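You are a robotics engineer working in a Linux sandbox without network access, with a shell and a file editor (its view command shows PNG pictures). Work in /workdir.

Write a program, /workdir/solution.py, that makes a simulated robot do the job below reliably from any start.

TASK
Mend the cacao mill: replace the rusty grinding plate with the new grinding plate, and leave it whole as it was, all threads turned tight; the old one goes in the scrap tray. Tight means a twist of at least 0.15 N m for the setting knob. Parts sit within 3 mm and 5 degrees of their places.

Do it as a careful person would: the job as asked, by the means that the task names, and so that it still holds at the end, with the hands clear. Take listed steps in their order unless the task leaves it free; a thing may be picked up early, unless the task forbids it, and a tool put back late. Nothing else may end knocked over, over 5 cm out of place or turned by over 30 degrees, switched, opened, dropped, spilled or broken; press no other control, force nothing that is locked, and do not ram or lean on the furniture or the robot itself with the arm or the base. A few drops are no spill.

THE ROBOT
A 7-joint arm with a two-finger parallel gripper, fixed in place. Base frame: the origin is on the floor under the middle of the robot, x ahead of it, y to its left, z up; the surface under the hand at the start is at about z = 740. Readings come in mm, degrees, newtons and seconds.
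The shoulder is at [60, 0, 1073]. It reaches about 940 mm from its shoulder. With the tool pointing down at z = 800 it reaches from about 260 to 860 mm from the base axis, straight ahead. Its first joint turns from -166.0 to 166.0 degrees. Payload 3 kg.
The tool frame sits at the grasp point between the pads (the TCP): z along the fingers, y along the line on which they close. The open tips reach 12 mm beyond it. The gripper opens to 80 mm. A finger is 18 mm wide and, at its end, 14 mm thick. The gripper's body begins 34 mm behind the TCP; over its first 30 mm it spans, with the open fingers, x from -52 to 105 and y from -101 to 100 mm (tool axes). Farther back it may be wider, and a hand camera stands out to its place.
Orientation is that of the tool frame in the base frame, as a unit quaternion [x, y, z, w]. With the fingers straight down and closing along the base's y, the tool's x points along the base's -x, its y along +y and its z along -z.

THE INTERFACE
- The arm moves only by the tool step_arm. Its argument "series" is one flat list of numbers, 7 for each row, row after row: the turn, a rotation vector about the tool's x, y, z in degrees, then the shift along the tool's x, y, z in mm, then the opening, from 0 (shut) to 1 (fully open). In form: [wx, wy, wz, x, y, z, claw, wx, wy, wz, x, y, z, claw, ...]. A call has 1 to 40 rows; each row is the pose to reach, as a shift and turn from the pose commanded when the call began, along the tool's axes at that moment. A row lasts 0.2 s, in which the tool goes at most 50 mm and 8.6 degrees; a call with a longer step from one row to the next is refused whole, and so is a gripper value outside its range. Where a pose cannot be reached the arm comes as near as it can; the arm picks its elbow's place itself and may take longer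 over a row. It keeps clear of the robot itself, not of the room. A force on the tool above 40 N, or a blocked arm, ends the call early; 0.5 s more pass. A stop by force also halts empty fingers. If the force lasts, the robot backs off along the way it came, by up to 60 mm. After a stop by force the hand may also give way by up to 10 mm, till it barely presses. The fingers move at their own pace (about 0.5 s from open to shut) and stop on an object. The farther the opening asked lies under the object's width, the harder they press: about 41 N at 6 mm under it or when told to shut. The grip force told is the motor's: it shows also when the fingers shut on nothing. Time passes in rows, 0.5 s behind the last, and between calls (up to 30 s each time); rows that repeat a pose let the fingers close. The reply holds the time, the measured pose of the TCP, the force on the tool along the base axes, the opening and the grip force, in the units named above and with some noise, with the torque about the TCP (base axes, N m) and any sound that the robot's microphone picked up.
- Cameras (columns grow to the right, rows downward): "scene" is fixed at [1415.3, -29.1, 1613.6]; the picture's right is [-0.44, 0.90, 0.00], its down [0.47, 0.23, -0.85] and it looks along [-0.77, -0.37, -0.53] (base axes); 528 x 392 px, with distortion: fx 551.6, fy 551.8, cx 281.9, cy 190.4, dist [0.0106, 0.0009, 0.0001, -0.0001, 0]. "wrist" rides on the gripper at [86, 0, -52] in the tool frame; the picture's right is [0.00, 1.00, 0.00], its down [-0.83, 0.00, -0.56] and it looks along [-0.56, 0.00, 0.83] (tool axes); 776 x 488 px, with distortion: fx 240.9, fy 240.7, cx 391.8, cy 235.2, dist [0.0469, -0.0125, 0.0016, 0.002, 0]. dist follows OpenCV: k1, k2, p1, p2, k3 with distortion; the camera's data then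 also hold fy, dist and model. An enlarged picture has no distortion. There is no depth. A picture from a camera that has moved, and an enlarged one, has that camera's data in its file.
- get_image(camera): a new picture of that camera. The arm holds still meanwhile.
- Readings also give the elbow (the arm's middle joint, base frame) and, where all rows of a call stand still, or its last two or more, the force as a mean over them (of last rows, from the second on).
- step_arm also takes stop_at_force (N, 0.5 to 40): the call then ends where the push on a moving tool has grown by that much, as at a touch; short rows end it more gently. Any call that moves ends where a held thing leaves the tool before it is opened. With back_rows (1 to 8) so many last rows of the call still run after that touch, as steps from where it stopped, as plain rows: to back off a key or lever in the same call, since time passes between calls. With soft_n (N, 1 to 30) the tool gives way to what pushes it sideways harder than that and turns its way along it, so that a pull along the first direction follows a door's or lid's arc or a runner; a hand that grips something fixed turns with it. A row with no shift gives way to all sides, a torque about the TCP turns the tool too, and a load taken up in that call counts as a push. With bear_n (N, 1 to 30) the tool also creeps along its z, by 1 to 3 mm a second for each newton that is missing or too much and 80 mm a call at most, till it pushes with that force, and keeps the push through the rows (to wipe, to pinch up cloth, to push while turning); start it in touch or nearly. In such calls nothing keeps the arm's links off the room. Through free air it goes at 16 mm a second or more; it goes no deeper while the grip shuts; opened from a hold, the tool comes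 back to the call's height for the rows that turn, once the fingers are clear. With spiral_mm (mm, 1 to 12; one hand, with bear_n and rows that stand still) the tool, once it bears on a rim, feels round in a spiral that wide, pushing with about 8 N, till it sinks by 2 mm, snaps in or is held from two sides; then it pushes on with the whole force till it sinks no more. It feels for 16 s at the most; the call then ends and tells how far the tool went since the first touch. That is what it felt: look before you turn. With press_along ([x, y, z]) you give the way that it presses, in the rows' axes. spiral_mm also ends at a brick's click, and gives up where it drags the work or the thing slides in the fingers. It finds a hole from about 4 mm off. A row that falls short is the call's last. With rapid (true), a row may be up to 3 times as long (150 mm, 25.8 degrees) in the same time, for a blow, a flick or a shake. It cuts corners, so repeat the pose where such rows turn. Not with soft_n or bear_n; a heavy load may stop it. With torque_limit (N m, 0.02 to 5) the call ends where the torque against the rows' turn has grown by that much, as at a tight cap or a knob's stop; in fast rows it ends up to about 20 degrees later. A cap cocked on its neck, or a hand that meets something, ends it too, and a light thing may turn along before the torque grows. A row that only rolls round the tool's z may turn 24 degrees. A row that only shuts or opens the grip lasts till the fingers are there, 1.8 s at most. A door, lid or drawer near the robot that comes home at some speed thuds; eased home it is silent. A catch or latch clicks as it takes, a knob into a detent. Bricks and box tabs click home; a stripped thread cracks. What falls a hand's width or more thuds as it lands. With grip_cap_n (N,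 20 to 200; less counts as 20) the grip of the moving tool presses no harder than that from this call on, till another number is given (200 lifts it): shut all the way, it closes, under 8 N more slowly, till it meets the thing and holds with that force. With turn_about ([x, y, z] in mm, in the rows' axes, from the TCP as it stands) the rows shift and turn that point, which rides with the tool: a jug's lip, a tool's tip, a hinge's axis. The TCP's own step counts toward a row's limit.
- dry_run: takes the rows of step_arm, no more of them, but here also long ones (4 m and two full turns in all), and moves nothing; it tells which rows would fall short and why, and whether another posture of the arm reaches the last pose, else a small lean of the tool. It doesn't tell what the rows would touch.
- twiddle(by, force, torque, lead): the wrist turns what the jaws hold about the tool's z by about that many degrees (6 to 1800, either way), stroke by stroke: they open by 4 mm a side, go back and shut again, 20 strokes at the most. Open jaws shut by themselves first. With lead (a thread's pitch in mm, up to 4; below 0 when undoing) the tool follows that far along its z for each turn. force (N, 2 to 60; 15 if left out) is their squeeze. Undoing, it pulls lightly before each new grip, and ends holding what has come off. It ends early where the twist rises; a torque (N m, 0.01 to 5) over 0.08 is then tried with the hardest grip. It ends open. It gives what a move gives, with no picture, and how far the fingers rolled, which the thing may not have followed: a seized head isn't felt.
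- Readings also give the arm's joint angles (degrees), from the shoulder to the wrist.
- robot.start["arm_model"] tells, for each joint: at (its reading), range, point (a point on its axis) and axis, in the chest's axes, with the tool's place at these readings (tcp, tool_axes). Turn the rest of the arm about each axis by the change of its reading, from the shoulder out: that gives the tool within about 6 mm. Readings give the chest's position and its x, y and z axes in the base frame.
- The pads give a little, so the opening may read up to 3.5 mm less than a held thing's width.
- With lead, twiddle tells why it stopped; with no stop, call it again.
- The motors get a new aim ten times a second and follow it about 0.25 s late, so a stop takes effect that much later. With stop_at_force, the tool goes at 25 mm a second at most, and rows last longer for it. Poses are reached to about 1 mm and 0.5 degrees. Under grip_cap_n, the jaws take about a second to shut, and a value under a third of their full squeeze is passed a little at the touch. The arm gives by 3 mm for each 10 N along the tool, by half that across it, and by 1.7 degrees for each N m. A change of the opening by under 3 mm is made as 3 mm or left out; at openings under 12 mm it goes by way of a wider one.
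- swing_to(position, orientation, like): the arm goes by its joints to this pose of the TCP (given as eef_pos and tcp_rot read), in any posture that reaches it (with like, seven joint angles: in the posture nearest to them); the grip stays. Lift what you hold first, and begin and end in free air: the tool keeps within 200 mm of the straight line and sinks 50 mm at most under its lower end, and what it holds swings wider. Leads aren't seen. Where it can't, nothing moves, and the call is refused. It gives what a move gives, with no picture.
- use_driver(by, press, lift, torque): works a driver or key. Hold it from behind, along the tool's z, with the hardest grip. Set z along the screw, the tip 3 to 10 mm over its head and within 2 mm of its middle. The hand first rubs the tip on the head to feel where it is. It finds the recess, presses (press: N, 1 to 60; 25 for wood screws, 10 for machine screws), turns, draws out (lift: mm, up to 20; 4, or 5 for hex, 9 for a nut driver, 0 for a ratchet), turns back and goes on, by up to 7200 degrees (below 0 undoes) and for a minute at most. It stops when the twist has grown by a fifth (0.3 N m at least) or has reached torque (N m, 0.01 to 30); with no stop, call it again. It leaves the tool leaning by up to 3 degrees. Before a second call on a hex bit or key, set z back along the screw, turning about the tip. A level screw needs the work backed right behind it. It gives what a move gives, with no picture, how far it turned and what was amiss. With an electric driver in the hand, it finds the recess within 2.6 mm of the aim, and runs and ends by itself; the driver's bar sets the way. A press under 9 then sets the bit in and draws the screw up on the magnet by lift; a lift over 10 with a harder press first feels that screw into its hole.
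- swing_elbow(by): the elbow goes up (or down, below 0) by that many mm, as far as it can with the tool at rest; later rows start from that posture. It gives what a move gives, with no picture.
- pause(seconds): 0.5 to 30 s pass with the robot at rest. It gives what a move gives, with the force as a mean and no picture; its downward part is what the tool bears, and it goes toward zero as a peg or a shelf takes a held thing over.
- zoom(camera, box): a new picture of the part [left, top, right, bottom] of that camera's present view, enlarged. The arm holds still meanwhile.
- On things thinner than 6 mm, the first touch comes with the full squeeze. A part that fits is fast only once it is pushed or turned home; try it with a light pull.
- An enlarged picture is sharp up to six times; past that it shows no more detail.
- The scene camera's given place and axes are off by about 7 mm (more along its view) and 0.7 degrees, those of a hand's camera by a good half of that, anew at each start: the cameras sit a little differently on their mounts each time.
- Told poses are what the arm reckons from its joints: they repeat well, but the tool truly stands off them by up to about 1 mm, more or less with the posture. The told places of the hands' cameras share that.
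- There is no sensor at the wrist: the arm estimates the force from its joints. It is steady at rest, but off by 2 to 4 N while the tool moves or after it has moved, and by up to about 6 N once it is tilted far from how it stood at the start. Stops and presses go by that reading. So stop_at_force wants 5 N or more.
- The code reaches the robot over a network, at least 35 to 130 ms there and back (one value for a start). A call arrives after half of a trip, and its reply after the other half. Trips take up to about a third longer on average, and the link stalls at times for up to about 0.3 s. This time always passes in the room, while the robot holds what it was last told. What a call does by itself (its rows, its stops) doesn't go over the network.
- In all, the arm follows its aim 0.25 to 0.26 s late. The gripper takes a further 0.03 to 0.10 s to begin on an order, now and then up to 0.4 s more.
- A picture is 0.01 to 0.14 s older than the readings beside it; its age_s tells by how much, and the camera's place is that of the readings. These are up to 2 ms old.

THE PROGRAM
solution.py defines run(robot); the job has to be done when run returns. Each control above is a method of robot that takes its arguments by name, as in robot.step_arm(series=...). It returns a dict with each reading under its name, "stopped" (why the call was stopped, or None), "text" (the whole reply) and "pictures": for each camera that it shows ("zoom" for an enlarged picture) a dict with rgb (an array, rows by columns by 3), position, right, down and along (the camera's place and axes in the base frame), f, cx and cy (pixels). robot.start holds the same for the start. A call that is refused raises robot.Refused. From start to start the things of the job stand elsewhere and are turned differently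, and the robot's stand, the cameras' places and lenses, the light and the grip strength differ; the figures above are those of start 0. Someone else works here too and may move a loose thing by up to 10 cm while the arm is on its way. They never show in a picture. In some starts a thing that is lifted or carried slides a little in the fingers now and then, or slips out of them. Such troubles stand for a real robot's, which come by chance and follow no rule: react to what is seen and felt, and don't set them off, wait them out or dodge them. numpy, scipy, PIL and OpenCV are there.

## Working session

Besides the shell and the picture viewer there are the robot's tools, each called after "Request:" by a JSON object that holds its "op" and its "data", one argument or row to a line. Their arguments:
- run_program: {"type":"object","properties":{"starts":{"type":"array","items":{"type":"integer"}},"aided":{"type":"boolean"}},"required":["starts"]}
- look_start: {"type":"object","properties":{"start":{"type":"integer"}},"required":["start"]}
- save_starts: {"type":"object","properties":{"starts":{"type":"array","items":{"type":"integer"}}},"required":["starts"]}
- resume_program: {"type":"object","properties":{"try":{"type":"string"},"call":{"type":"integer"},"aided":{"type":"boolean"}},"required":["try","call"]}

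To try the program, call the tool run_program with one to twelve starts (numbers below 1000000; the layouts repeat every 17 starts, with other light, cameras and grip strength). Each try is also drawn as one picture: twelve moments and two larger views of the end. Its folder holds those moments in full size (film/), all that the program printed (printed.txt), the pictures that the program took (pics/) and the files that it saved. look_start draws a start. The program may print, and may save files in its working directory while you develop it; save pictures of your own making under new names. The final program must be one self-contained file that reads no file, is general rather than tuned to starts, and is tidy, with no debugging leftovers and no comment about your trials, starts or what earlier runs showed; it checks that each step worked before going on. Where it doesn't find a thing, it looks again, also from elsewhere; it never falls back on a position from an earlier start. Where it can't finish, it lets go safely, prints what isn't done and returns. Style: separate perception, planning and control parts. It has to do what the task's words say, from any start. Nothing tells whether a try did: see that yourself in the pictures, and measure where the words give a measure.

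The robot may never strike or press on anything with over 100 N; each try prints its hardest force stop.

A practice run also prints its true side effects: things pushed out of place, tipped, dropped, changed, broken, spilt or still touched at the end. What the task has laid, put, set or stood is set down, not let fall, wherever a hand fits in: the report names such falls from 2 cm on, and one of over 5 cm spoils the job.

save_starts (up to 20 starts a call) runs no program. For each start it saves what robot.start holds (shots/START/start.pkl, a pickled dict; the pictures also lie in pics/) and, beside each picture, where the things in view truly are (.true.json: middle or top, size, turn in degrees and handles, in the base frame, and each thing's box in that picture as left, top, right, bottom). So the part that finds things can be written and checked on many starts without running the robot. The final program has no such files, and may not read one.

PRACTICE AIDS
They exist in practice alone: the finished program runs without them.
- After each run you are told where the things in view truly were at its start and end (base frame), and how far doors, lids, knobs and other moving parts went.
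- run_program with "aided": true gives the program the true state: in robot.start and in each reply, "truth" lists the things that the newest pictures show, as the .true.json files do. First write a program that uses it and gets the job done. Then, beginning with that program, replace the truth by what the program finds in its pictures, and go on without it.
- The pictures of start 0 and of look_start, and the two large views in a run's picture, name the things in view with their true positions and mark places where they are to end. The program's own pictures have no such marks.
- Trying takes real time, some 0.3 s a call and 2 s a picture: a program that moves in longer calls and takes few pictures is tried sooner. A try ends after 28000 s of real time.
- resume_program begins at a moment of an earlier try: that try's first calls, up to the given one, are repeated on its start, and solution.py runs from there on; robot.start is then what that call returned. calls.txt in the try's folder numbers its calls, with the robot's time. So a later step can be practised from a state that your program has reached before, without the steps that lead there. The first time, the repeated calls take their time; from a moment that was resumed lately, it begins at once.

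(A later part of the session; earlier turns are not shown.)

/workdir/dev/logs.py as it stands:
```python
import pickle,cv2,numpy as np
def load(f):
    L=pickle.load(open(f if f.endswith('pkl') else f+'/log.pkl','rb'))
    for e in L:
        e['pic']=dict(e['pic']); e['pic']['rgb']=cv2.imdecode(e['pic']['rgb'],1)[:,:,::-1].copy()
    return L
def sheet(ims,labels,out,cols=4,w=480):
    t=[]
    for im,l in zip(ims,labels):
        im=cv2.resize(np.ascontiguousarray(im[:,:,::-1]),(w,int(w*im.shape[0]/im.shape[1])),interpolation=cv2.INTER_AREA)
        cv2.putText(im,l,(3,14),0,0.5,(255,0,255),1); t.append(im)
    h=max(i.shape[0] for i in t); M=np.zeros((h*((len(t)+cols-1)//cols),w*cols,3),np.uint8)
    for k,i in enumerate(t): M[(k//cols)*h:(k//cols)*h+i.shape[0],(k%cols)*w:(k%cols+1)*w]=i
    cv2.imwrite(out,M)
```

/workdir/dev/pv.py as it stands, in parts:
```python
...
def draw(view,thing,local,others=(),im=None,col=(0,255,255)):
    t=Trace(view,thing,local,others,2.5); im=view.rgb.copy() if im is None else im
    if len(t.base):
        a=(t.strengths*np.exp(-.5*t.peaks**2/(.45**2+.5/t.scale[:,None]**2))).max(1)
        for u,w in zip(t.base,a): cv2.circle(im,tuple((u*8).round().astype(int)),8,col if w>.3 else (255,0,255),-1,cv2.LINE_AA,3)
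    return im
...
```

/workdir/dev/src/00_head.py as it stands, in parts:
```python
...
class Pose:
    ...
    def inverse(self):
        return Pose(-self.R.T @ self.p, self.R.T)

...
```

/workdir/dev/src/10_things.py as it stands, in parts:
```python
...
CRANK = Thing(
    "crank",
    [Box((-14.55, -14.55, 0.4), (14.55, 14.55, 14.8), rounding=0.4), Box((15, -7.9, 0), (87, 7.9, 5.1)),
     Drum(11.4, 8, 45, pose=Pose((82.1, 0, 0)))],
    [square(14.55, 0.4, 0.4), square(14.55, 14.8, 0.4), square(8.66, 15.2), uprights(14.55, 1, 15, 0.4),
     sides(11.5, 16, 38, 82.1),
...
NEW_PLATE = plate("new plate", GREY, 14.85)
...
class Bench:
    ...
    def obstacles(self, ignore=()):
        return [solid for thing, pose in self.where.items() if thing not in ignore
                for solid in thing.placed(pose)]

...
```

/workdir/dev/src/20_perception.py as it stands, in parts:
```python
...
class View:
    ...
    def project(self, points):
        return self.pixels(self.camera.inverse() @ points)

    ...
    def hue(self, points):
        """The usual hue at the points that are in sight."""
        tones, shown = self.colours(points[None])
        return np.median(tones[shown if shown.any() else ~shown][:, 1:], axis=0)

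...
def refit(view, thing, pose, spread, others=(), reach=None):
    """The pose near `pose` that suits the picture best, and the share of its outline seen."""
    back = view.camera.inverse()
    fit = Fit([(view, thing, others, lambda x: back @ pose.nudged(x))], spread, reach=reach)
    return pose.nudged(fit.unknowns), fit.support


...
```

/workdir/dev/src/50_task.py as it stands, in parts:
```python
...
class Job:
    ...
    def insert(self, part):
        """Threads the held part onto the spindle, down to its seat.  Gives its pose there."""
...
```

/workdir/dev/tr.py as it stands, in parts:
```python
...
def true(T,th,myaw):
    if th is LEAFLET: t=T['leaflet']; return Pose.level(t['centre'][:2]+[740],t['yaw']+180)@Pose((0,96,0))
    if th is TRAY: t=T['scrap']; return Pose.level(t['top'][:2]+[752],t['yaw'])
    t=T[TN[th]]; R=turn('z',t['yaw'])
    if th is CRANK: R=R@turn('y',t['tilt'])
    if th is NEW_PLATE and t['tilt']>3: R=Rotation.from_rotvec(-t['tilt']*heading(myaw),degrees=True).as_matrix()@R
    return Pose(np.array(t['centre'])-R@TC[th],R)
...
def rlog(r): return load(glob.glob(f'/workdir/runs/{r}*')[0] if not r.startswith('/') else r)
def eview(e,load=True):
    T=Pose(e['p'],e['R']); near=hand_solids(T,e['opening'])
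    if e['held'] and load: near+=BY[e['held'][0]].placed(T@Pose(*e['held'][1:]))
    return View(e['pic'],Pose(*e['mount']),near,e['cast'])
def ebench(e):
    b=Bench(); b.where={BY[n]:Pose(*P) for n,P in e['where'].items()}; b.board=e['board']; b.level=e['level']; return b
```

```bash
cd /workdir && cat dev/src/50_task.py; cat dev/hook.py
```

```text
# =============================================================================================
# The job
# =============================================================================================

class Job:
    """Takes the mill apart and puts it together again, checking each step."""

    TRIES = 8
    KNOB_TORQUE = 0.3
    TRAY_OPENING = 66.0

    def __init__(self, robot):
        self.robot, self.bench, self.arm = robot, Bench(), Arm(robot)
        self.kinematics = Kinematics(robot.start)
        self.planner = Planner(self.kinematics, self.bench)
        self.eyes = Eyes(robot, self.arm, self.bench)
        self.lost = None
        self.steps = [
            ("find the mill, the tray and the new plate", self.survey),
            ("unscrew the setting knob", lambda: self.take_off(KNOB)),
            ("take off the crank", lambda: self.take_off(CRANK)),
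            ("take off the runner and hopper", lambda: self.take_off(RUNNER)),
            ("put the rusty plate in the scrap tray", self.scrap),
            ("fit the new plate", lambda: self.put_on(NEW_PLATE)),
            ("fit the runner and hopper", lambda: self.put_on(RUNNER)),
            ("fit the crank", lambda: self.put_on(CRANK)),
            ("screw the setting knob tight", self.screw_on),
            ("see that the rusty plate is still in the tray", self.review),
        ]

    def mend(self):
        while self.steps:
            self.persist(self.steps[0][1])
            print("Done:", self.steps.pop(0)[0])

    def persist(self, step):
        """Takes a step up again, from what is then seen, after a slip or another setback."""
        for _ in range(self.TRIES):
            try:
                if self.lost:
                    self.find(self.lost)
                    self.lost = None
                return step()
            except Trouble as trouble:
                print("Setback:", trouble)
                if isinstance(trouble, Slipped):
                    self.lost = trouble.part
                    below = Pose.level(trouble.pose.p, trouble.pose.yaw)
                    self.bench.note(self.lost, self.bench.rests(self.lost, below)[0])
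                self.back_off()
        raise Trouble("too many setbacks")

    def give_up(self):
        """Sets down what is held and takes the hand clear."""
        for action in (self.park, self.let_go):
            with contextlib.suppress(Trouble, self.robot.Refused):
                if self.arm.held:
                    action()
        with contextlib.suppress(Trouble, self.robot.Refused):
            self.back_off()

    # --- The steps ---

    def survey(self):
        bench, eyes = self.bench, self.eyes
        eyes.mount = Pose()
        self.sight_mill()
        self.overlook()
        view = eyes.wide()
        mill = spot_mill(view, grid(bench.where[STAND].p, 200, 6))
        if mill is None:
            raise Trouble("the mill is not where it seemed to be")
        self.note_mill(view, mill)
        eyes.cast = view.cast
        eyes.confirm(STAND, slack=12)
        views = self.calibrate()
        self.overlook()
        views.append(eyes.wide())
        self.note_mill(views[-1], bench.where[STAND])
        bench.board = board_edges(views, bench.where[STAND])
        self.find(CRANK)
        bench.crank_turn = bench.where[CRANK].yaw - bench.where[STAND].yaw
        bench.note(RUNNER, bench.seats(RUNNER)[0])
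        self.find(TRAY)
        self.find(NEW_PLATE)

    def take_off(self, part):
        self.fetch(part)
        self.park()

    def scrap(self):
        arm, bench = self.arm, self.bench
        if self.is_scrapped():
            return
        self.fetch(OLD_PLATE)
        for _ in range(4):
            tray = bench.where[TRAY]
            place = self.planner.tray_place(OLD_PLATE, arm.pose, arm.hold, self.TRAY_OPENING)
            if place is None:
                self.park()
                raise Trouble("the tray is out of reach with this grip")
            self.carry(place)
            self.keep_track(TRAY, slack=12)
            if apart(tray.p, bench.where[TRAY].p) < 8 and tray.angle_to(bench.where[TRAY]) < 8:
                self.set_down(place.shifted(bench.where[TRAY].p - tray.p), self.TRAY_OPENING)
                break
        if not self.is_scrapped():
            raise Trouble("the rusty plate does not lie in the tray")

    def is_scrapped(self):
        at = self.bench.where.get(OLD_PLATE)
        return at is not None and self.bench.in_tray(at) and at.tilt < 8

    def put_on(self, part):
        bench = self.bench
        if part not in bench.where or not bench.is_seated(part):
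            self.fetch(part, bench.seats(part))
            self.release(self.insert(part))
        if not bench.is_seated(part):
            raise Trouble(f"the {part.name} does not sit in its place")
        if part is RUNNER and not self.eyes.measure(HOPPER, [bench.where[RUNNER]], 6):
            raise Trouble("the hopper is not on the runner")

    def screw_on(self):
        arm, bench = self.arm, self.bench
        self.fetch(KNOB, bench.seats(KNOB))
        at = self.insert(KNOB)
        arm.jaws(KNOB.opening)
        bench.note(KNOB, at)
        tight = self.turn_knob(1, torque=self.KNOB_TORQUE)
        self.release(bench.where[KNOB])
        if not (tight and bench.is_seated(KNOB)):
            raise Trouble("the setting knob did not screw home")

    def review(self):
        if not self.arm.held:
            self.overlook()
            self.keep_track(TRAY, slack=12)
            self.keep_track(OLD_PLATE)
        self.scrap()
        self.overlook()

    # --- Looking ---

    def sight_mill(self):
        """Finds the mill roughly: with the fixed camera, or else with the hand looking about."""
        centres = grid(self.bench.level * UP, 1000, 12)
        bearing = self.kinematics.bearing(self.arm.pose.p)
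        for swing in (None, 0, 45, -45, 90, -90):
            if swing:
                ahead = np.clip(bearing + swing, -140, 140)
                self.travel(Pose.hand(520 * heading(ahead) + (self.bench.level + 430) * UP, ahead, -20))
            view = self.eyes.scene() if swing is None else self.eyes.wide()
            mill = spot_mill(view, centres)
            if mill:
                return self.note_mill(view, mill)
        raise Trouble("the mill is not in sight")

    def note_mill(self, view, mill):
        """Notes the mill with all its parts, and the leaflet beside it, as one picture shows them."""
        bench = self.bench
        view.cast = colour_cast(view, mill)
        bench.note(STAND, mill)
        crank, _ = best(spot(view, CRANK.marks, grid(mill.p + CRANK.seat * UP, 10, 5), range(0, 360, 5)))
        bench.crank_turn = crank.yaw - mill.yaw if crank else 0.0
        bench.where.pop(RUNNER, None)
        for part in (OLD_PLATE, RUNNER, CRANK, KNOB):
            bench.note(part, bench.seats(part)[0])
        leaflet = spot_leaflet(view, mill, bench.where.get(LEAFLET))
        if leaflet:
            bench.note(LEAFLET, leaflet)

    def overlook(self):
        """Goes to where the whole board is in sight."""
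        leaflet = self.bench.where.get(LEAFLET)
        self.travel(*self.planner.viewpoints(self.bench.where[STAND].p, 430, 1, self.arm.pose,
                                             leans=(-20, -10, 0), facing=leaflet and leaflet.yaw - 90))

    def calibrate(self):
        """Finds how the hand's camera truly sits.  Gives the wide views taken on the way."""
        bench, eyes = self.bench, self.eyes
        close, wide = [], []
        for pose in self.planner.viewpoints(bench.where[STAND].p, 270, 4, self.arm.pose):
            self.travel(pose)
            wide.append(eyes.wide())
            close.append(eyes.close(STAND, bench.where[STAND], 10))
        mount, stand, support = calibrate(close, bench.where[STAND], bench.obstacles(ignore=(STAND,)))
        if support < 0.5:
            raise Trouble("the views of the mill's stand don't agree")
        eyes.mount, bench.level = mount, stand.p[2]
        bench.note(STAND, stand)
        for view in wide:
            view.camera = view.camera @ mount
        return wide

    def keep_track(self, thing, **options):
        if not self.eyes.confirm(thing, **options):
            self.find(thing)

    def find(self, thing):
        """Looks for a thing where it was last, then all over the board: from here and elsewhere."""
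        bench = self.bench
        everywhere = (bench.where[STAND].p, 560)
        looks = [(*everywhere, None)]
        if thing in bench.where:
            near = (np.r_[bench.where[thing].p[:2], bench.level], 170)
            looks = [(*near, None), (*near, 260), (*near, 260)]
        used = []
        for centre, radius, distance in looks + [(*everywhere, 430)] * 3:
            if distance:
                used += self.planner.viewpoints(centre, distance, 1, self.arm.pose, used)
                self.travel(used[-1])
            if self.eyes.search(thing, centre, radius):
                return
        raise Trouble(f"the {thing.name} is not to be found")

    # --- Moving about ---

    @property
    def hand_yaw(self):
        """The hand's yaw, counted along the last joint's travel."""
        about = self.kinematics.bearing(self.arm.pose.p) - self.arm.joints[6]
        return about + wrap(self.arm.aim.hand_angles[0] - about)

    def travel(self, goal):
        arm = self.arm
        balls = hand_balls(max(arm.opening, arm.claw * arm.FULL_OPENING))
        if arm.held:
            load = np.array(arm.held.balls, float)
            balls = np.vstack([balls, np.c_[arm.hold @ load[:, :3], load[:, 3]]])
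        if not arm.follow(self.planner.route(arm.aim, self.hand_yaw, goal, balls) + [goal]):
            raise Trouble(f"the arm did not get through ({arm.stopped or 'it fell short'})")

    def carry(self, place):
        """Brings the held part over a place."""
        self.travel((place @ self.arm.hold.inverse()).raised(self.bench.headroom(self.arm.held, place)))

    def back_off(self):
        """Takes the hand straight up, clear of the spindle and of what lies on the board."""
        arm, bench = self.arm, self.bench
        if not arm.held:
            arm.jaws(max(arm.opening, 66))
        lowest = (arm.pose @ arm.hold).p[2] if arm.held else arm.pose.p[2] - 15
        near_mill = STAND in bench.where and apart(arm.pose.p, bench.where[STAND].p) < 70
        rise = bench.level + (SPINDLE_TOP + 25 if near_mill else 60) - lowest
        with contextlib.suppress(Slipped):
            arm.line(arm.aim.raised(max(rise, 0)), 8)

    # --- Handling the parts ---

    def fetch(self, part, seats=()):
        """Gets a part into the fingers; with `seats`, in a grip that lets it go onto one."""
        for _ in range(8):
            if self.arm.held:
                return
            at_mill = seats or self.bench.on_spindle(self.bench.where[part])
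            grip = self.planner.grip(part, self.arm.pose, seats) if at_mill else None
            if self.approach(part, grip or self.planner.any_grip(part)):
                self.lift(part)
                if seats and not grip:
                    self.park()
        raise Trouble(f"the {part.name} could not be taken")

    def approach(self, part, grip):
        """Brings the open fingers round a part.  Tells whether it was where it was thought to be."""
        arm, bench = self.arm, self.bench
        above = grip.raised(bench.headroom(part, bench.where[part]))
        arm.claw = part.opening / arm.FULL_OPENING
        self.travel(above)
        for first_look in (True, False):
            before = bench.where[part]
            seen = self.eyes.confirm(part, any_turn=first_look)
            now = bench.where[part]
            if not seen or np.linalg.norm(now.p - before.p) > 5 or now.angle_to(before) > 8:
                arm.line(above)
                if not seen and bench.on_spindle(before):
                    self.keep_track(STAND)
                if not seen:
                    self.find(part)
                return False
            yaw, lean, _ = grip.hand_angles
            middle = (0, 0, part.grip_height)
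            grip = Pose.hand(grip.p + now @ middle - before @ middle, yaw + wrap(now.yaw - before.yaw), lean)
            if first_look:
                arm.line(grip.raised(25))
                if not arm.feel(grip, 3) and arm.pose.p[2] > grip.p[2] + 3:
                    raise Trouble(f"something keeps the fingers from the {part.name}")
            arm.settle(grip)
        return True

    def lift(self, part):
        """Shuts the fingers on a part, unscrews it if need be, and raises it clear."""
        arm, bench = self.arm, self.bench
        at = bench.where[part]
        hold = arm.aim.inverse() @ at
        if part is KNOB and bench.on_spindle(at):
            if not self.turn_knob(-1):
                raise Trouble("the setting knob does not come off")
            at = arm.pose @ hold
        arm.shut()
        if abs(arm.opening - part.width) > 4.5:
            self.lost = part
            raise Trouble(f"the fingers did not get hold of the {part.name}")
        arm.held, arm.hold = part, hold
        del bench.where[part]
        arm.line(arm.aim.raised(bench.headroom(part, at)), 7)
        self.check_hold()

    def check_hold(self):
        """Looks how the part sits in the fingers.  Tells whether that could be seen."""
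        hold = self.eyes.held_part()
        self.arm.hold = hold or self.arm.hold
        return hold is not None

    def turn_knob(self, way, **options):
        """Screws the knob on (1) or off (-1), a turn at a time, centring on it before each."""
        arm, bench = self.arm, self.bench
        yaw = self.kinematics.middle_yaw(bench.where[KNOB].p) + 85 * way
        for _ in range(14):
            arm.jaws(KNOB.opening)
            arm.line(Pose.hand(bench.where[KNOB] @ (0, 0, KNOB.grip_height), self.hand_yaw))
            arm.roll(yaw - self.hand_yaw)
            if not self.eyes.confirm(KNOB):
                self.lost = KNOB
                raise Trouble("the setting knob is out of sight")
            arm.settle(Pose.hand(bench.where[KNOB] @ (0, 0, KNOB.grip_height), yaw))
            before = arm.pose.p[2]
            why = arm.twiddle(by=360 * way, lead=THREAD_PITCH * way, force=30, **options)
            bench.note(KNOB, bench.where[KNOB].raised(arm.pose.p[2] - before))
            if ("torque asked" if way > 0 else "come off") in why:
                return True
        return False

    def park(self):
        """Stands the held part on a free spot of the board."""
        arm, taken = self.arm, []
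        for _ in range(4):
            taken.append(self.planner.parking(arm.held, arm.pose, arm.hold, taken))
            self.carry(taken[-1])
            if self.eyes.is_bare(arm.held, taken[-1]):
                return self.set_down(taken[-1])
        raise Trouble(f"no free place for the {arm.held.name}")

    def set_down(self, place, opening=None):
        """Lowers the held part till it touches, and lets go."""
        arm = self.arm
        seen = self.check_hold()
        hand = place @ arm.hold.inverse()
        arm.line(hand.raised(10 if seen else 35))
        if arm.feel(hand.raised(-16)) or arm.pose.p[2] - hand.p[2] > (6 if seen else 30):
            raise Trouble(f"the {arm.held.name} did not touch down where it should")
        self.release(place, opening)

    def let_go(self):
        """Lowers the held part onto whatever is under it."""
        self.arm.feel(self.arm.aim.raised(self.bench.level - 20 - self.arm.pose.p[2]), 4)
        self.arm.jaws(self.arm.held.opening)

    def release(self, place, opening=None):
        """Lets go of the part that stands at `place`, rises, and looks at it."""
        arm, bench = self.arm, self.bench
        part = arm.held or KNOB
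        arm.jaws(opening or part.opening - 4)
        bench.note(part, place)
        arm.line(arm.aim.raised(bench.headroom(part, place)))
        self.lost = part
        self.keep_track(part, any_turn=True)
        self.lost = None

    def insert(self, part):
        """Threads the held part onto the spindle, down to its seat.  Gives its pose there."""
        arm, bench = self.arm, self.bench
        stop = KNOB_THREAD if part is KNOB else 0
        for twist in (0, 0, 4, -4):
            seat = self.aim_at_spindle(part).nudged((0, 0, 0, 0, 0, twist))
            hand = seat @ arm.hold.inverse()
            arm.settle(hand.raised(bench.level + SPINDLE_TOP + 3 - seat.p[2]))
            arm.feel(hand.raised(stop - 5), 2.5)
            for _ in range(3):
                if arm.pose.p[2] - hand.p[2] > stop + 2:
                    arm.spiral(3)
            if arm.pose.p[2] - hand.p[2] <= stop + 2:
                return seat.raised(stop)
            self.back_off()
        self.park()
        raise Trouble(f"the {part.name} does not go onto its seat")

    def aim_at_spindle(self, part):
        """Brings the held part over the spindle and looks at both.  Gives the seat to go for."""
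        arm, bench = self.arm, self.bench
        seat = self.planner.seat(part, arm.pose, arm.hold)
        for _ in range(4):
            if seat is None:
                break
            self.carry(seat)
            stand = bench.where[STAND]
            self.keep_track(STAND)
            if apart(stand.p, bench.where[STAND].p) < 1.0 and stand.angle_to(bench.where[STAND]) < 1.0:
                bench.note(STAND, stand)
            if not self.check_hold():
                break
            seat = self.planner.seat(part, arm.pose, arm.hold)
            hand = seat and seat @ arm.hold.inverse()
            if hand and apart(hand.p, arm.pose.p) < 8 and hand.angle_to(arm.pose) < 6:
                return seat
        self.park()
        raise Trouble(f"the {part.name} needs a new grip")


def run(robot):
    job = Job(robot)
    try:
        job.mend()
    except (Trouble, robot.Refused) as trouble:
        print("Stopped:", trouble)
        job.give_up()
        print("Not done:", "; ".join(name for name, _ in job.steps))


# ---- development hook: logs only ----
import pickle, time, traceback, sys
np.set_printoptions(suppress=True, precision=1, linewidth=200)
TN = {KNOB: 'setting knob', CRANK: 'mill crank', RUNNER: 'mill runner', OLD_PLATE: 'rusty grinding plate', NEW_PLATE: 'grinding plate', TRAY: 'scrap tray', STAND: 'cacao mill stand'}
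TC = {KNOB: (0, 0, 12), CRANK: (39.5, 0, 23), RUNNER: (0, 0, 37.5), OLD_PLATE: (0, 0, 8), NEW_PLATE: (0, 0, 8), TRAY: (0, 0, 10), STAND: (0, 0, 78)}
_T = {}; _t = [0]; _LOG = []; _sup = [0]; _job = []; _F = open('trace.txt', 'w')
def _p(*a): print('%6.1f' % _t[0], *a, file=_F, flush=True)
def _err(th, P):
    t = _T.get(TN.get(th))
    if P is None: return 'NONE' + (' true %s yaw %s tilt %s' % (t['centre'], t['yaw'], t['tilt']) if t else '')
    if not t: return '%s yaw %.0f tilt %.0f' % (P.p, P.yaw, P.tilt)
    return 'err %s yaw %.1f tilt %.0f/%.0f' % (P @ TC[th] - t['centre'], wrap(P.yaw - t['yaw'], th.symmetry or 1e-9), P.tilt, t['tilt'])
def _wrap(cls, name, after=None, before=None):
    f = getattr(cls, name)
    def g(s, *a, **k):
        if before: before(s, *a, **k)
        r = f(s, *a, **k)
        if after: after(s, r, *a, **k)
        return r
    setattr(cls, name, g)
def _read(s, rep):
    _t[0] = rep['t']
    for t in rep.get('truth', []): _T[t['name']] = t
    extra = [l for l in rep.get('text', '').split('\n') if any(w in l for w in ('sound', 'heard', 'leant', 'blocked', 'thud', 'crack'))]
    if (rep['stopped'] and 'as much as was asked' not in rep['stopped']) or extra: _p('   !!', rep['stopped'], extra, rep['eef_pos'], rep['ft_force'], rep['joint angles'])
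_wrap(Arm, 'read', before=_read)
def _view(s, r, picture, **k):
    pic = dict(picture); pic['rgb'] = cv2.imencode('.png', pic['rgb'][:, :, ::-1])[1]
    _LOG.append(dict(tag='t%.0f' % _t[0], pic=pic, truth=dict(_T), p=s.arm.pose.p, R=s.arm.pose.R, opening=s.arm.opening, mount=(s.mount.p, s.mount.R), cast=s.cast,
                     where={t.name: (P.p, P.R) for t, P in s.bench.where.items()}, held=s.arm.held and (s.arm.held.name, s.arm.hold.p, s.arm.hold.R), board=s.bench.board, level=s.bench.level))
_wrap(Eyes, 'view', _view)
_wrap(Fit, '__init__', lambda s, r, *a, **k: _sup.append(s.support))
def _s(): m = max(_sup); _sup[:] = [0]; return 'sup %.2f #%d' % (m, len(_LOG) - 1)
_wrap(Eyes, 'measure', lambda s, r, th, *a, **k: _p('  measure', th.name, _err(th, r), _s()), lambda *a, **k: _s())
_wrap(Eyes, 'held_part', lambda s, r: _p('  held', s.arm.held.name, _err(s.arm.held, r and s.arm.pose @ r), r and ('slid', r @ (0, 0, 15) - s.arm.hold @ (0, 0, 15), round(r.angle_to(s.arm.hold), 1)), _s()), lambda *a, **k: _s())
_wrap(Eyes, 'is_bare', lambda s, r, *a: r or _p('  NOT BARE', _s()))
_wrap(Arm, 'twiddle', lambda s, r, **k: _p('  twiddle', k['by'], r, s.pose.p, s.force, s.joints.round()))
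_wrap(Arm, 'spiral', lambda s, r, *a: _p('  spiral', s.pose.p))
_wrap(Arm, 'shut', lambda s, r: _p('  shut', s.opening, s.force))
_wrap(Arm, 'feel', lambda s, r, g, *a: _p('  feel', r, s.pose.p - g.p, s.force))
_wrap(Job, 'travel', lambda s, r, g: _p('  at', s.arm.pose.p, s.arm.pose.hand_angles.round(), 'q', s.arm.joints.round(), 'gap %d' % s.planner.arm_gaps(s.arm.joints[None])[0]))
_wrap(Job, 'calibrate', lambda s, r: _p('calibrated', s.eyes.mount.p, Rotation.from_matrix(s.eyes.mount.R).as_rotvec(degrees=True), _err(STAND, s.bench.where[STAND]), s.bench.level, _sup[-1]))
_wrap(Job, 'note_mill', lambda s, r, v, m: _p('mill', m.p, round(m.yaw), 'crank', round(s.bench.crank_turn), 'leaflet', LEAFLET in s.bench.where and (s.bench.where[LEAFLET].p, round(s.bench.where[LEAFLET].yaw)), np.array(v.cast) * 100))
for _n in ('find', 'fetch', 'insert', 'park', 'back_off'): _wrap(Job, _n, before=lambda s, *a, _n=_n, **k: _p(_n.upper(), getattr(a[0], 'name', '') if a else ''))
_wrap(Trouble, '__init__', lambda s, r, *a: _p('TROUBLE', a))
_run = run
def run(robot):
    class R:
        Refused = robot.Refused; start = robot.start
        def __getattr__(s, n):
            def f(**k):
                r = getattr(robot, n)(**k)
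                for t in r.get('truth', []): _T[t['name']] = t
                return r
            return f
    try: _run(R())
    except Exception: traceback.print_exc(file=sys.stdout)
    _p('END', time.process_time()); pickle.dump(_LOG, open('log.pkl', 'wb'))
```

```bash
cd /workdir && cat dev/tr.py dev/pv.py dev/build.sh; cat runs/014_start32/trace.txt | head -120
```

```text
"""truth helpers for perception tests"""
from pv import *
import pickle,json,glob
from logs import sheet
TN={KNOB:'setting knob',CRANK:'mill crank',RUNNER:'mill runner',OLD_PLATE:'rusty grinding plate',NEW_PLATE:'grinding plate',TRAY:'scrap tray',STAND:'cacao mill stand',LEAFLET:'leaflet'}
TC={KNOB:(0,0,12),CRANK:(39.5,0,23),RUNNER:(0,0,37.5),OLD_PLATE:(0,0,8),NEW_PLATE:(0,0,8),TRAY:(0,0,10),STAND:(0,0,78)}
def true(T,th,myaw):
    if th is LEAFLET: t=T['leaflet']; return Pose.level(t['centre'][:2]+[740],t['yaw']+180)@Pose((0,96,0))
    if th is TRAY: t=T['scrap']; return Pose.level(t['top'][:2]+[752],t['yaw'])
    t=T[TN[th]]; R=turn('z',t['yaw'])
    if th is CRANK: R=R@turn('y',t['tilt'])
    if th is NEW_PLATE and t['tilt']>3: R=Rotation.from_rotvec(-t['tilt']*heading(myaw),degrees=True).as_matrix()@R
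    return Pose(np.array(t['centre'])-R@TC[th],R)
def shot(i):
    s=pickle.load(open(f'/workdir/shots/{i}/start.pkl','rb')); T={}
    for f in glob.glob(f'/workdir/shots/{i}/pics/*.true.json'):
        for t in json.load(open(f))['things']: T[t['name']]=t
    return s,T
def fingers(e):
    T=Pose(e['p'],e['R']); o=e['opening']/2; out=[]
    for s in (1,-1):
        F=T@Pose(R=np.diag([1,s,1]))
        out+=[Box((-10,o-1,-12),(11,o+16,13),F),Box((-12,o+5,-22),(12,o+28,0),F),Box((-12,o+14,-40),(14,o+45,-15),F)]
    return out+[Box((-30,-101,-100),(22,101,-33),T)]
CAL=pickle.load(open('/workdir/dev/cal2.pkl','rb'))[0]
BY={t.name:t for t in (*TN,HOPPER)}
def rlog(r): return load(glob.glob(f'/workdir/runs/{r}*')[0] if not r.startswith('/') else r)
def eview(e,load=True):
    T=Pose(e['p'],e['R']); near=hand_solids(T,e['opening'])
    if e['held'] and load: near+=BY[e['held'][0]].placed(T@Pose(*e['held'][1:]))
    return View(e['pic'],Pose(*e['mount']),near,e['cast'])
def ebench(e):
    b=Bench(); b.where={BY[n]:Pose(*P) for n,P in e['where'].items()}; b.board=e['board']; b.level=e['level']; return b
"""dev access to the perception sources"""
import sys,glob; sys.path.insert(0,'/workdir/dev')
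for f in sorted(glob.glob('/workdir/dev/src/[0-3]*.py')): exec(compile(open(f).read(),f,'exec'))
from logs import load,sheet
np.set_printoptions(suppress=True,linewidth=170,precision=2)
def draw(view,thing,local,others=(),im=None,col=(0,255,255)):
    t=Trace(view,thing,local,others,2.5); im=view.rgb.copy() if im is None else im
    if len(t.base):
        a=(t.strengths*np.exp(-.5*t.peaks**2/(.45**2+.5/t.scale[:,None]**2))).max(1)
        for u,w in zip(t.base,a): cv2.circle(im,tuple((u*8).round().astype(int)),8,col if w>.3 else (255,0,255),-1,cv2.LINE_AA,3)
    return im
RUNS=['008_start0','010_start4','010_start5','010_start7','011_start1','011_start22','011_start23','011_start24','011_start32']
cd /workdir; cat dev/src/*.py > solution.py; [ "$1" = dev ] && cat dev/hook.py >> solution.py; python -c "import solution" ; rm -f trace.txt; wc -l solution.py
   0.0 mill [ 704. -472.  752.] 10 crank -175 leaflet (array([ 644. , -658.8,  739.7]), -4) [ 1.5 -1.1]
  10.0   at [ 680.2 -431.9 1109.6] [-60.  -0.  -0.] q [-36.  46.   2.  44.  -2.  90.  26.] gap 288
  10.0 mill [ 702. -462.  752.] 0 crank -175 leaflet (array([ 663.5, -647.6,  738.7]), -5) [ 2.9 -2.4]
  10.0   measure mill's stand err [ 0.9 -0.9 -0. ] yaw 0.3 tilt 0/0 sup 0.53 #1
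  19.8   at [ 540.6 -563.7  875.4] [-150.  -40.    0.] q [-62.  49.   6.  79.  42.  59.  68.] gap 88
  26.4   at [ 710.4 -475.5  979.3] [-60.  15.  -0.] q [-34.  46.  -1.  67.  -7.  54.  29.] gap 151
  30.2   at [ 713.9 -465.8  979.6] [15. 15. -0.] q [-51.  51.  23.  60.  -7.  62. -50.] gap 150
  34.5   at [ 705.9 -400.6  969.6] [90.  0.  0.] q [ -49.   49.   28.   64.  -22.   72. -112.] gap 153
  34.5 calibrated [ 0.3  0.2 -7.7] [-0.1 -0.2 -0.2] err [-0.4  0.4  0.4] yaw 0.3 tilt 0/0 752.3630726054909 0.6726084088666934
  42.6   at [ 680.9 -426.5 1109. ] [-60.  -0.  -0.] q [-38.  45.   6.  46.  -4.  89.  27.] gap 286
  42.6 mill [ 704.6 -466.6  752.4] 0 crank -175 leaflet (array([ 660. , -648.4,  743.4]), -5) [ 2.9 -2.5]
  42.6 FIND crank
  42.6   measure crank NONE true [665.0, -467.0, 898.0] yaw -180.0 tilt 2 sup 0.41 #12
  42.6   measure crank NONE true [665.0, -467.0, 898.0] yaw -180.0 tilt 2 sup 0.31 #13
  42.6   measure crank NONE true [665.0, -467.0, 898.0] yaw -180.0 tilt 2 sup 0.11 #14
  42.6   measure crank NONE true [665.0, -467.0, 898.0] yaw -180.0 tilt 2 sup 0.20 #15
  42.6   measure crank NONE true [665.0, -467.0, 898.0] yaw -180.0 tilt 2 sup 0.13 #16
  51.7   at [ 710.9 -476.7  970.3] [-60.  15.   0.] q [-38.  47.   4.  66. -12.  53.  30.] gap 143
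  51.7   measure crank NONE true [665.0, -467.0, 898.0] yaw -180.0 tilt 2 sup 0.39 #18
  51.7   measure crank NONE true [665.0, -467.0, 898.0] yaw -180.0 tilt 2 sup 0.11 #19
  51.7   measure crank NONE true [665.0, -467.0, 898.0] yaw -180.0 tilt 2 sup 0.17 #20
  51.7   measure crank NONE true [665.0, -467.0, 898.0] yaw -180.0 tilt 2 sup 0.14 #21
  51.7   measure crank NONE true [665.0, -467.0, 898.0] yaw -180.0 tilt 2 sup 0.11 #22
  61.7   at [ 704.7 -398.9  959.4] [90.  0.  0.] q [ -52.   50.   32.   66.  -26.   71. -110.] gap 144
  61.7   measure crank NONE true [665.0, -467.0, 898.0] yaw -180.0 tilt 2 sup 0.32 #24
  61.7   measure crank NONE true [665.0, -467.0, 898.0] yaw -180.0 tilt 2 sup 0.05 #25
  61.7   measure crank NONE true [665.0, -467.0, 898.0] yaw -180.0 tilt 2 sup 0.20 #26
  61.7   measure crank NONE true [665.0, -467.0, 898.0] yaw -180.0 tilt 2 sup 0.19 #27
  61.7   measure crank NONE true [665.0, -467.0, 898.0] yaw -180.0 tilt 2 sup 0.14 #28
  76.1   at [ 457.7 -609.4 1005.1] [-150.  -40.    0.] q [-68.  39.   3.  75.  39.  75.  70.] gap 122
  76.1   measure crank err [79.4  1.2  1.3] yaw -179.5 tilt 1/2 sup 0.64 #30
  76.1 FIND scrap tray
  76.1   measure scrap tray err [-0.3 -1.6 -1. ] yaw 0.3 tilt 0/0 sup 0.65 #32
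  76.1 FIND new plate
  76.1   measure new plate NONE true [570.0, -486.0, 760.0] yaw 84.0 tilt 0 sup 0.85 #34
  76.1   measure new plate err [-0.5 -0.8  0.6] yaw 1.0 tilt 0/0 sup 0.82 #35
  76.1 FETCH setting knob
  85.3   at [ 703.9 -466.6  959.2] [-120.    0.    0.] q [-34.  60.  -5.  42.   4.  78.  83.] gap 135
  85.3   measure setting knob err [ 0.6 -0.   0.6] yaw -0.0 tilt 0/0 sup 0.69 #36
  90.8   feel True [-0.3 -0.1 -0.3] [-0.1 -0.3  3.1]
  96.0   measure setting knob err [ 0.4 -0.1  0.4] yaw 0.0 tilt 0/0 sup 0.71 #37
 105.6   measure setting knob err [0.4 0.6 0.5] yaw -0.0 tilt 0/0 sup 0.73 #38
 141.9   twiddle -360  [ 705.2 -466.2  915.8] [ 1.7 -0.8  3.7] [ -44.   62.   18.   45.  -16.   74. -134.]
 147.9   measure setting knob err [0.3 0.6 0.5] yaw 0.0 tilt 0/0 sup 0.75 #39
 177.2   twiddle -360  [ 705.1 -465.9  917.6] [-0.7 -3.   0.4] [ -42.   62.   14.   45.  -13.   74. -136.]
 183.1   measure setting knob err [0.4 0.7 0.8] yaw 0.0 tilt 0/0 sup 0.74 #40
 208.1   twiddle -360  [ 705.5 -466.5  918. ] [ 0.7 -2.3  3. ] [ -41.   63.   12.   43.  -11.   76. -138.]
 214.7   measure setting knob err [0.5 0.8 0.9] yaw 0.0 tilt 0/0 sup 0.76 #41
 240.4   twiddle -360  [ 705.3 -465.9  918.8] [1.2 1.  0.6] [ -41.   62.   11.   44.  -10.   75. -137.]
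 246.8   measure setting knob err [0.5 0.5 0.4] yaw -0.0 tilt 0/0 sup 0.74 #42
 271.6   twiddle -360  [ 705.5 -466.6  921. ] [ 0.9 -2.4  3.2] [ -40.   62.   11.   43.  -10.   76. -138.]
 278.0   measure setting knob err [0.5 0.2 0.6] yaw -0.0 tilt 0/0 sup 0.75 #43
 307.1   twiddle -360  [ 705.3 -465.8  922.5] [-0.1 -3.1  1.1] [ -40.   61.   10.   44.  -10.   75. -138.]
 313.2   measure setting knob err [0.5 0.6 0.9] yaw 0.0 tilt 0/0 sup 0.75 #44
 323.6    !! it has come off its thread and is still held [] [704.8, -466.5, 927.2] [2.7, -1.5, 0.6] [-43.7, 61.3, 17.4, 45.3, -15.7, 74.9, -185.2]
 323.6   twiddle -360 it has come off its thread and is still held [ 704.8 -466.5  927.2] [ 2.7 -1.5  0.6] [ -44.   61.   17.   45.  -16.   75. -185.]
 325.0   shut 26.4 [ 2.7 -1.6  0.6]
 327.3   held setting knob err [-0.3  0.3  1.1] yaw 0.0 tilt 0/0 ('slid', array([0.7, 0. , 0. ]), 0.0) sup 0.73 #45
 327.3 PARK 
 330.8   at [ 583.4 -326.7  818.5] [154.  -0.  -0.] q [ -50.   35.   19.  112.  -18.   36. -174.] gap 126
 330.8   held setting knob err [0.2 1.  0.4] yaw 0.0 tilt 0/0 ('slid', array([ 0.1,  0. , -0. ]), 0.0) sup 0.73 #47
 336.3   feel False [ 0.1 -0.4 16.5] [ 0.  -0.4  2.1]
 339.6   measure setting knob err [-0.3 -0.4  0.9] yaw -0.0 tilt 0/0 sup 0.66 #48
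 339.6 FETCH crank
 346.9   at [ 705.2 -465.2  934.2] [ 1. -0. -0.] q [-34.  60.  -3.  44.   2.  75. -37.] gap 121
 346.9   measure crank err [78.8  0.8  5.9] yaw -179.4 tilt 5/5 sup 0.49 #49
 351.2   feel True [0.2 0.6 0.5] [ 1.2 -1.9  1.1]
 356.4   measure crank err [78.8  1.1  6.8] yaw -179.2 tilt 5/5 sup 0.61 #50
 361.7   shut 29.8 [ 1.2 -0.9  1.8]
 364.0   held crank err [78.8  1.   6.8] yaw -179.0 tilt 5/5 ('slid', array([ 1.2,  0. , -0.5]), 0.0) sup 0.50 #51
 364.0 PARK 
 368.6   at [ 746.2 -326.7  821.4] [ 1. -5. -0.] q [-23.  60.  -3.  61.   0.  64. -26.] gap 102
 368.6   NOT BARE sup 0.00 #52
 373.8   at [ 426.1 -306.4  821.7] [ 1. -5. -0.] q [-31.  17.  -8. 139.  -2.  28. -38.] gap 154
 373.8   NOT BARE sup 0.00 #53
 377.1   at [ 365.5 -546.6  821.5] [ 1. -5. -0.] q [-50.  35. -10. 108.   2.  40. -62.] gap 141
 377.1   NOT BARE sup 0.00 #54
 380.6   at [ 526.  -347.5  822.6] [-44.  -5.   0.] q [-24.  30. -12. 116.  11.  40.  -1.] gap 143
 380.6   NOT BARE sup 0.00 #55
 380.6 TROUBLE ('no free place for the crank',)
 380.6 BACK_OFF 
 381.9 FETCH crank
 381.9 PARK 
 385.9   at [ 746.5 -327.   822.2] [ 1. -5. -0.] q [-23.  60.  -4.  60.   1.  64. -26.] gap 102
 385.9   NOT BARE sup 0.00 #56
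 391.1   at [ 425.7 -306.6  822.4] [ 1. -5.  0.] q [-30.  17.  -9. 139.  -1.  28. -39.] gap 154
 391.1   NOT BARE sup 0.00 #57
 394.4   at [ 365.1 -546.2  821.9] [ 1. -5.  0.] q [-50.  35. -11. 108.   3.  40. -62.] gap 141
 394.4   NOT BARE sup 0.00 #58
 398.0   at [ 526.  -347.3  820.9] [-44.  -5.   0.] q [-24.  30. -13. 116.  12.  40.  -1.] gap 142
 398.0   NOT BARE sup 0.00 #59
 398.0 TROUBLE ('no free place for the crank',)
 398.0 BACK_OFF 
 399.2 FETCH crank
 399.2 PARK 
 403.2   at [ 745.5 -327.4  821.2] [ 1. -5.  0.] q [-23.  60.  -4.  60.   2.  64. -26.] gap 100
 403.2   NOT BARE sup 0.00 #60
 408.0   at [ 485.5 -307.4  821.6] [-44.  -5.  -0.] q [-22.  24. -14. 128.  11.  35.   1.] gap 151
 408.0   NOT BARE sup 0.00 #61
 411.6   at [ 365.8 -546.5  822.4] [ 0. -5.  0.] q [-49.  35. -11. 108.   3.  40. -62.] gap 141
 411.6   NOT BARE sup 0.00 #62
 413.9   at [ 466.2 -546.4  821.5] [ 0. -5.  0.] q [-45.  44.  -9.  92.   4.  48. -55.] gap 130
 413.9   NOT BARE sup 0.00 #63
 413.9 TROUBLE ('no free place for the crank',)
 413.9 BACK_OFF 
 415.1 FETCH crank
 415.1 PARK 
 421.0   at [ 746.  -326.1  821.6] [ 0. -5.  0.] q [-22.  60.  -4.  60.   2.  64. -26.] gap 102
 421.0   NOT BARE sup 0.00 #64
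 425.8   at [ 485.3 -307.9  821. ] [-44.  -5.  -0.] q [-22.  24. -14. 128.  11.  34.   0.] gap 151
 425.8   NOT BARE sup 0.00 #65
 429.3   at [ 365.6 -547.1  821.5] [ 0. -5. -0.] q [-49.  35. -11. 108.   4.  40. -62.] gap 140
 429.3   NOT BARE sup 0.00 #66
 431.7   at [ 465.4 -546.1  821.8] [ 0. -5. -0.] q [-45.  43. -10.  93.   4.  47. -54.] gap 131
 431.7   NOT BARE sup 0.00 #67
 431.7 TROUBLE ('no free place for the crank',)
 431.7 BACK_OFF 
 432.9 FETCH crank
 432.9 PARK 
 438.9   at [ 745.9 -326.4  821.6] [ 0. -5.  0.] q [-22.  61.  -4.  60.   2.  65. -26.] gap 102
```

```bash
cd /workdir && cat dev/logs.py && cat > /tmp/a.py <<'E'
import sys; sys.path.insert(0,'/workdir/dev')
from tr import *
L=rlog('014')
ims=[]
for k in (12,18,24,30,49,50):
    e=L[k]; v=eview(e); b=ebench(e); P=true(e['truth'],CRANK,0)
    others=b.obstacles(ignore=(CRANK,))
    Pb=b.where[CRANK]
    print(k,'believed',Pb.p,Pb.yaw,'true',P.p,P.yaw,P.tilt)
    Q,s=refit(v,CRANK,P,(3,3,3,0,4,7),others,reach=6); print('  from truth',Q.p,Q.yaw,Q.tilt,s)
    Q2,s=refit(v,CRANK,Pb,(12,12,4,0,4,7),others,reach=19); print('  from belief',Q2.p,Q2.yaw,Q2.tilt,s)
    ims.append(draw(v,CRANK,v.camera.inverse()@Q,others))
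sheet(ims,'/tmp/s.png',3) 
E
python /tmp/a.py
```

```text
import pickle,cv2,numpy as np
def load(f):
    L=pickle.load(open(f if f.endswith('pkl') else f+'/log.pkl','rb'))
    for e in L:
        e['pic']=dict(e['pic']); e['pic']['rgb']=cv2.imdecode(e['pic']['rgb'],1)[:,:,::-1].copy()
    return L
def sheet(ims,labels,out,cols=4,w=480):
    t=[]
    for im,l in zip(ims,labels):
        im=cv2.resize(np.ascontiguousarray(im[:,:,::-1]),(w,int(w*im.shape[0]/im.shape[1])),interpolation=cv2.INTER_AREA)
        cv2.putText(im,l,(3,14),0,0.5,(255,0,255),1); t.append(im)
    h=max(i.shape[0] for i in t); M=np.zeros((h*((len(t)+cols-1)//cols),w*cols,3),np.uint8)
    for k,i in enumerate(t): M[(k//cols)*h:(k//cols)*h+i.shape[0],(k%cols)*w:(k%cols+1)*w]=i
    cv2.imwrite(out,M)
12 believed [ 704.63 -466.63  877.36] -175.00000000000003 true [ 705.28 -467.    876.39] -180.0 1.9999999999999472
  from truth [ 705.59 -467.09  875.48] -179.64066276010442 1.5636397834269848 0.7667360977667225
  from belief [ 705.59 -467.08  875.47] -179.63044807923416 1.539517482407986 0.7682481148459295
18 believed [ 704.63 -466.63  877.36] -175.00000000000003 true [ 705.28 -467.    876.39] -180.0 1.9999999999999472
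  from truth [ 705.42 -467.12  876.25] -179.4172556716607 1.3810704848313762 0.7768578575220618
  from belief [ 705.4  -467.09  876.26] -179.42963572630154 1.3060755067103236 0.7725710624764442
24 believed [ 704.63 -466.63  877.36] -175.00000000000003 true [ 705.28 -467.    876.39] -180.0 1.9999999999999472
  from truth [ 704.57 -465.97  876.7 ] -179.32594971743973 2.182105249110564 0.7280136632944137
  from belief [ 712.22 -464.82  876.59] -177.25292217420738 0.3265181159983939 0.37939593926810666
30 believed [ 704.63 -466.63  877.36] -175.00000000000003 true [ 705.28 -467.    876.39] -180.0 1.9999999999999472
  from truth [ 705.55 -466.04  875.42] -179.96349815236925 1.7177860526365591 0.7744047558460686
  from belief [ 705.62 -465.98  875.34] -179.96973960343456 1.7397318986881243 0.781601718859921
49 believed [ 705.35 -466.12  875.52] 0.5245460960895699 true [ 706.35 -466.    877.53] -180.0 4.999999999999919
  from truth [ 705.89 -465.6   877.39] -179.3249917705804 5.023804350262738 0.8402773143732236
  from belief [ 705.78 -465.59  877.42] 0.6334269554691052 4.648108953528595 0.5019557091162715
50 believed [ 706.34 -465.61  876.73] 0.5895166524883592 true [ 706.35 -466.    877.53] -180.0 4.999999999999919
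  from truth [ 706.31 -465.48  877.53] -179.1895561765585 5.004364257823928 0.8353627995657985
  from belief [ 706.32 -465.46  877.51] 0.8080730576359328 4.986964959017026 0.6073610523883567Traceback (most recent call last):
  File "/tmp/a.py", line 13, in <module>
    sheet(ims,'/tmp/s.png',3)
    ~~~~~^^^^^^^^^^^^^^^^^^^^
  File "/workdir/dev/logs.py", line 14, in sheet
    cv2.imwrite(out,M)
    ~~~~~~~~~~~^^^^^^^
cv2.error: OpenCV(4.12.0) :-1: error: (-5:Bad argument) in function 'imwrite'
> Overload resolution failed:
>  - Expected 'filename' to be a str or path-like object
>  - Expected 'filename' to be a str or path-like object
```

```bash
cd /workdir && cat > /tmp/a.py <<'E'
import sys,time; sys.path.insert(0,'/workdir/dev')
from tr import *
L=rlog('014')
ims=[];ks=(11,12,30,33,34,35,49,52,53)
for k in ks:
    e=L[k]; v=eview(e); ims.append(v.rgb)
sheet(ims,[str(k) for k in ks],'/tmp/s.png',3,600) 
e=L[34]; v=eview(e); b=ebench(e); P=true(e['truth'],NEW_PLATE,0); print(P.p, v.project(P.p), v.hue(P@NEW_PLATE.marks[0][1]))
t=time.time(); print(refit(v,NEW_PLATE,P,(1,1,1,0,0,8),b.obstacles())[1], time.time()-t)
e=L[12]; v=eview(e); b=ebench(e); P=true(e['truth'],CRANK,0)
for i in range(2):
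  t=time.time(); print(refit(v,CRANK,P,(1,1,1,0,3,8),b.obstacles((CRANK,)))[1], time.time()-t)
print({k:(t['centre'],t.get('size')) for k,t in e['truth'].items()})
E
python /tmp/a.py
```

```text
[ 570. -486.  752.] [201.96 814.42] [-0.23 -0.15]
0.0 0.0026705265045166016
0.7596404680221414 0.0947425365447998
0.7596404680221414 0.08621835708618164Traceback (most recent call last):
  File "/tmp/a.py", line 13, in <module>
    print({k:(t['centre'],t.get('size')) for k,t in e['truth'].items()})
              ~^^^^^^^^^^
KeyError: 'centre'
```

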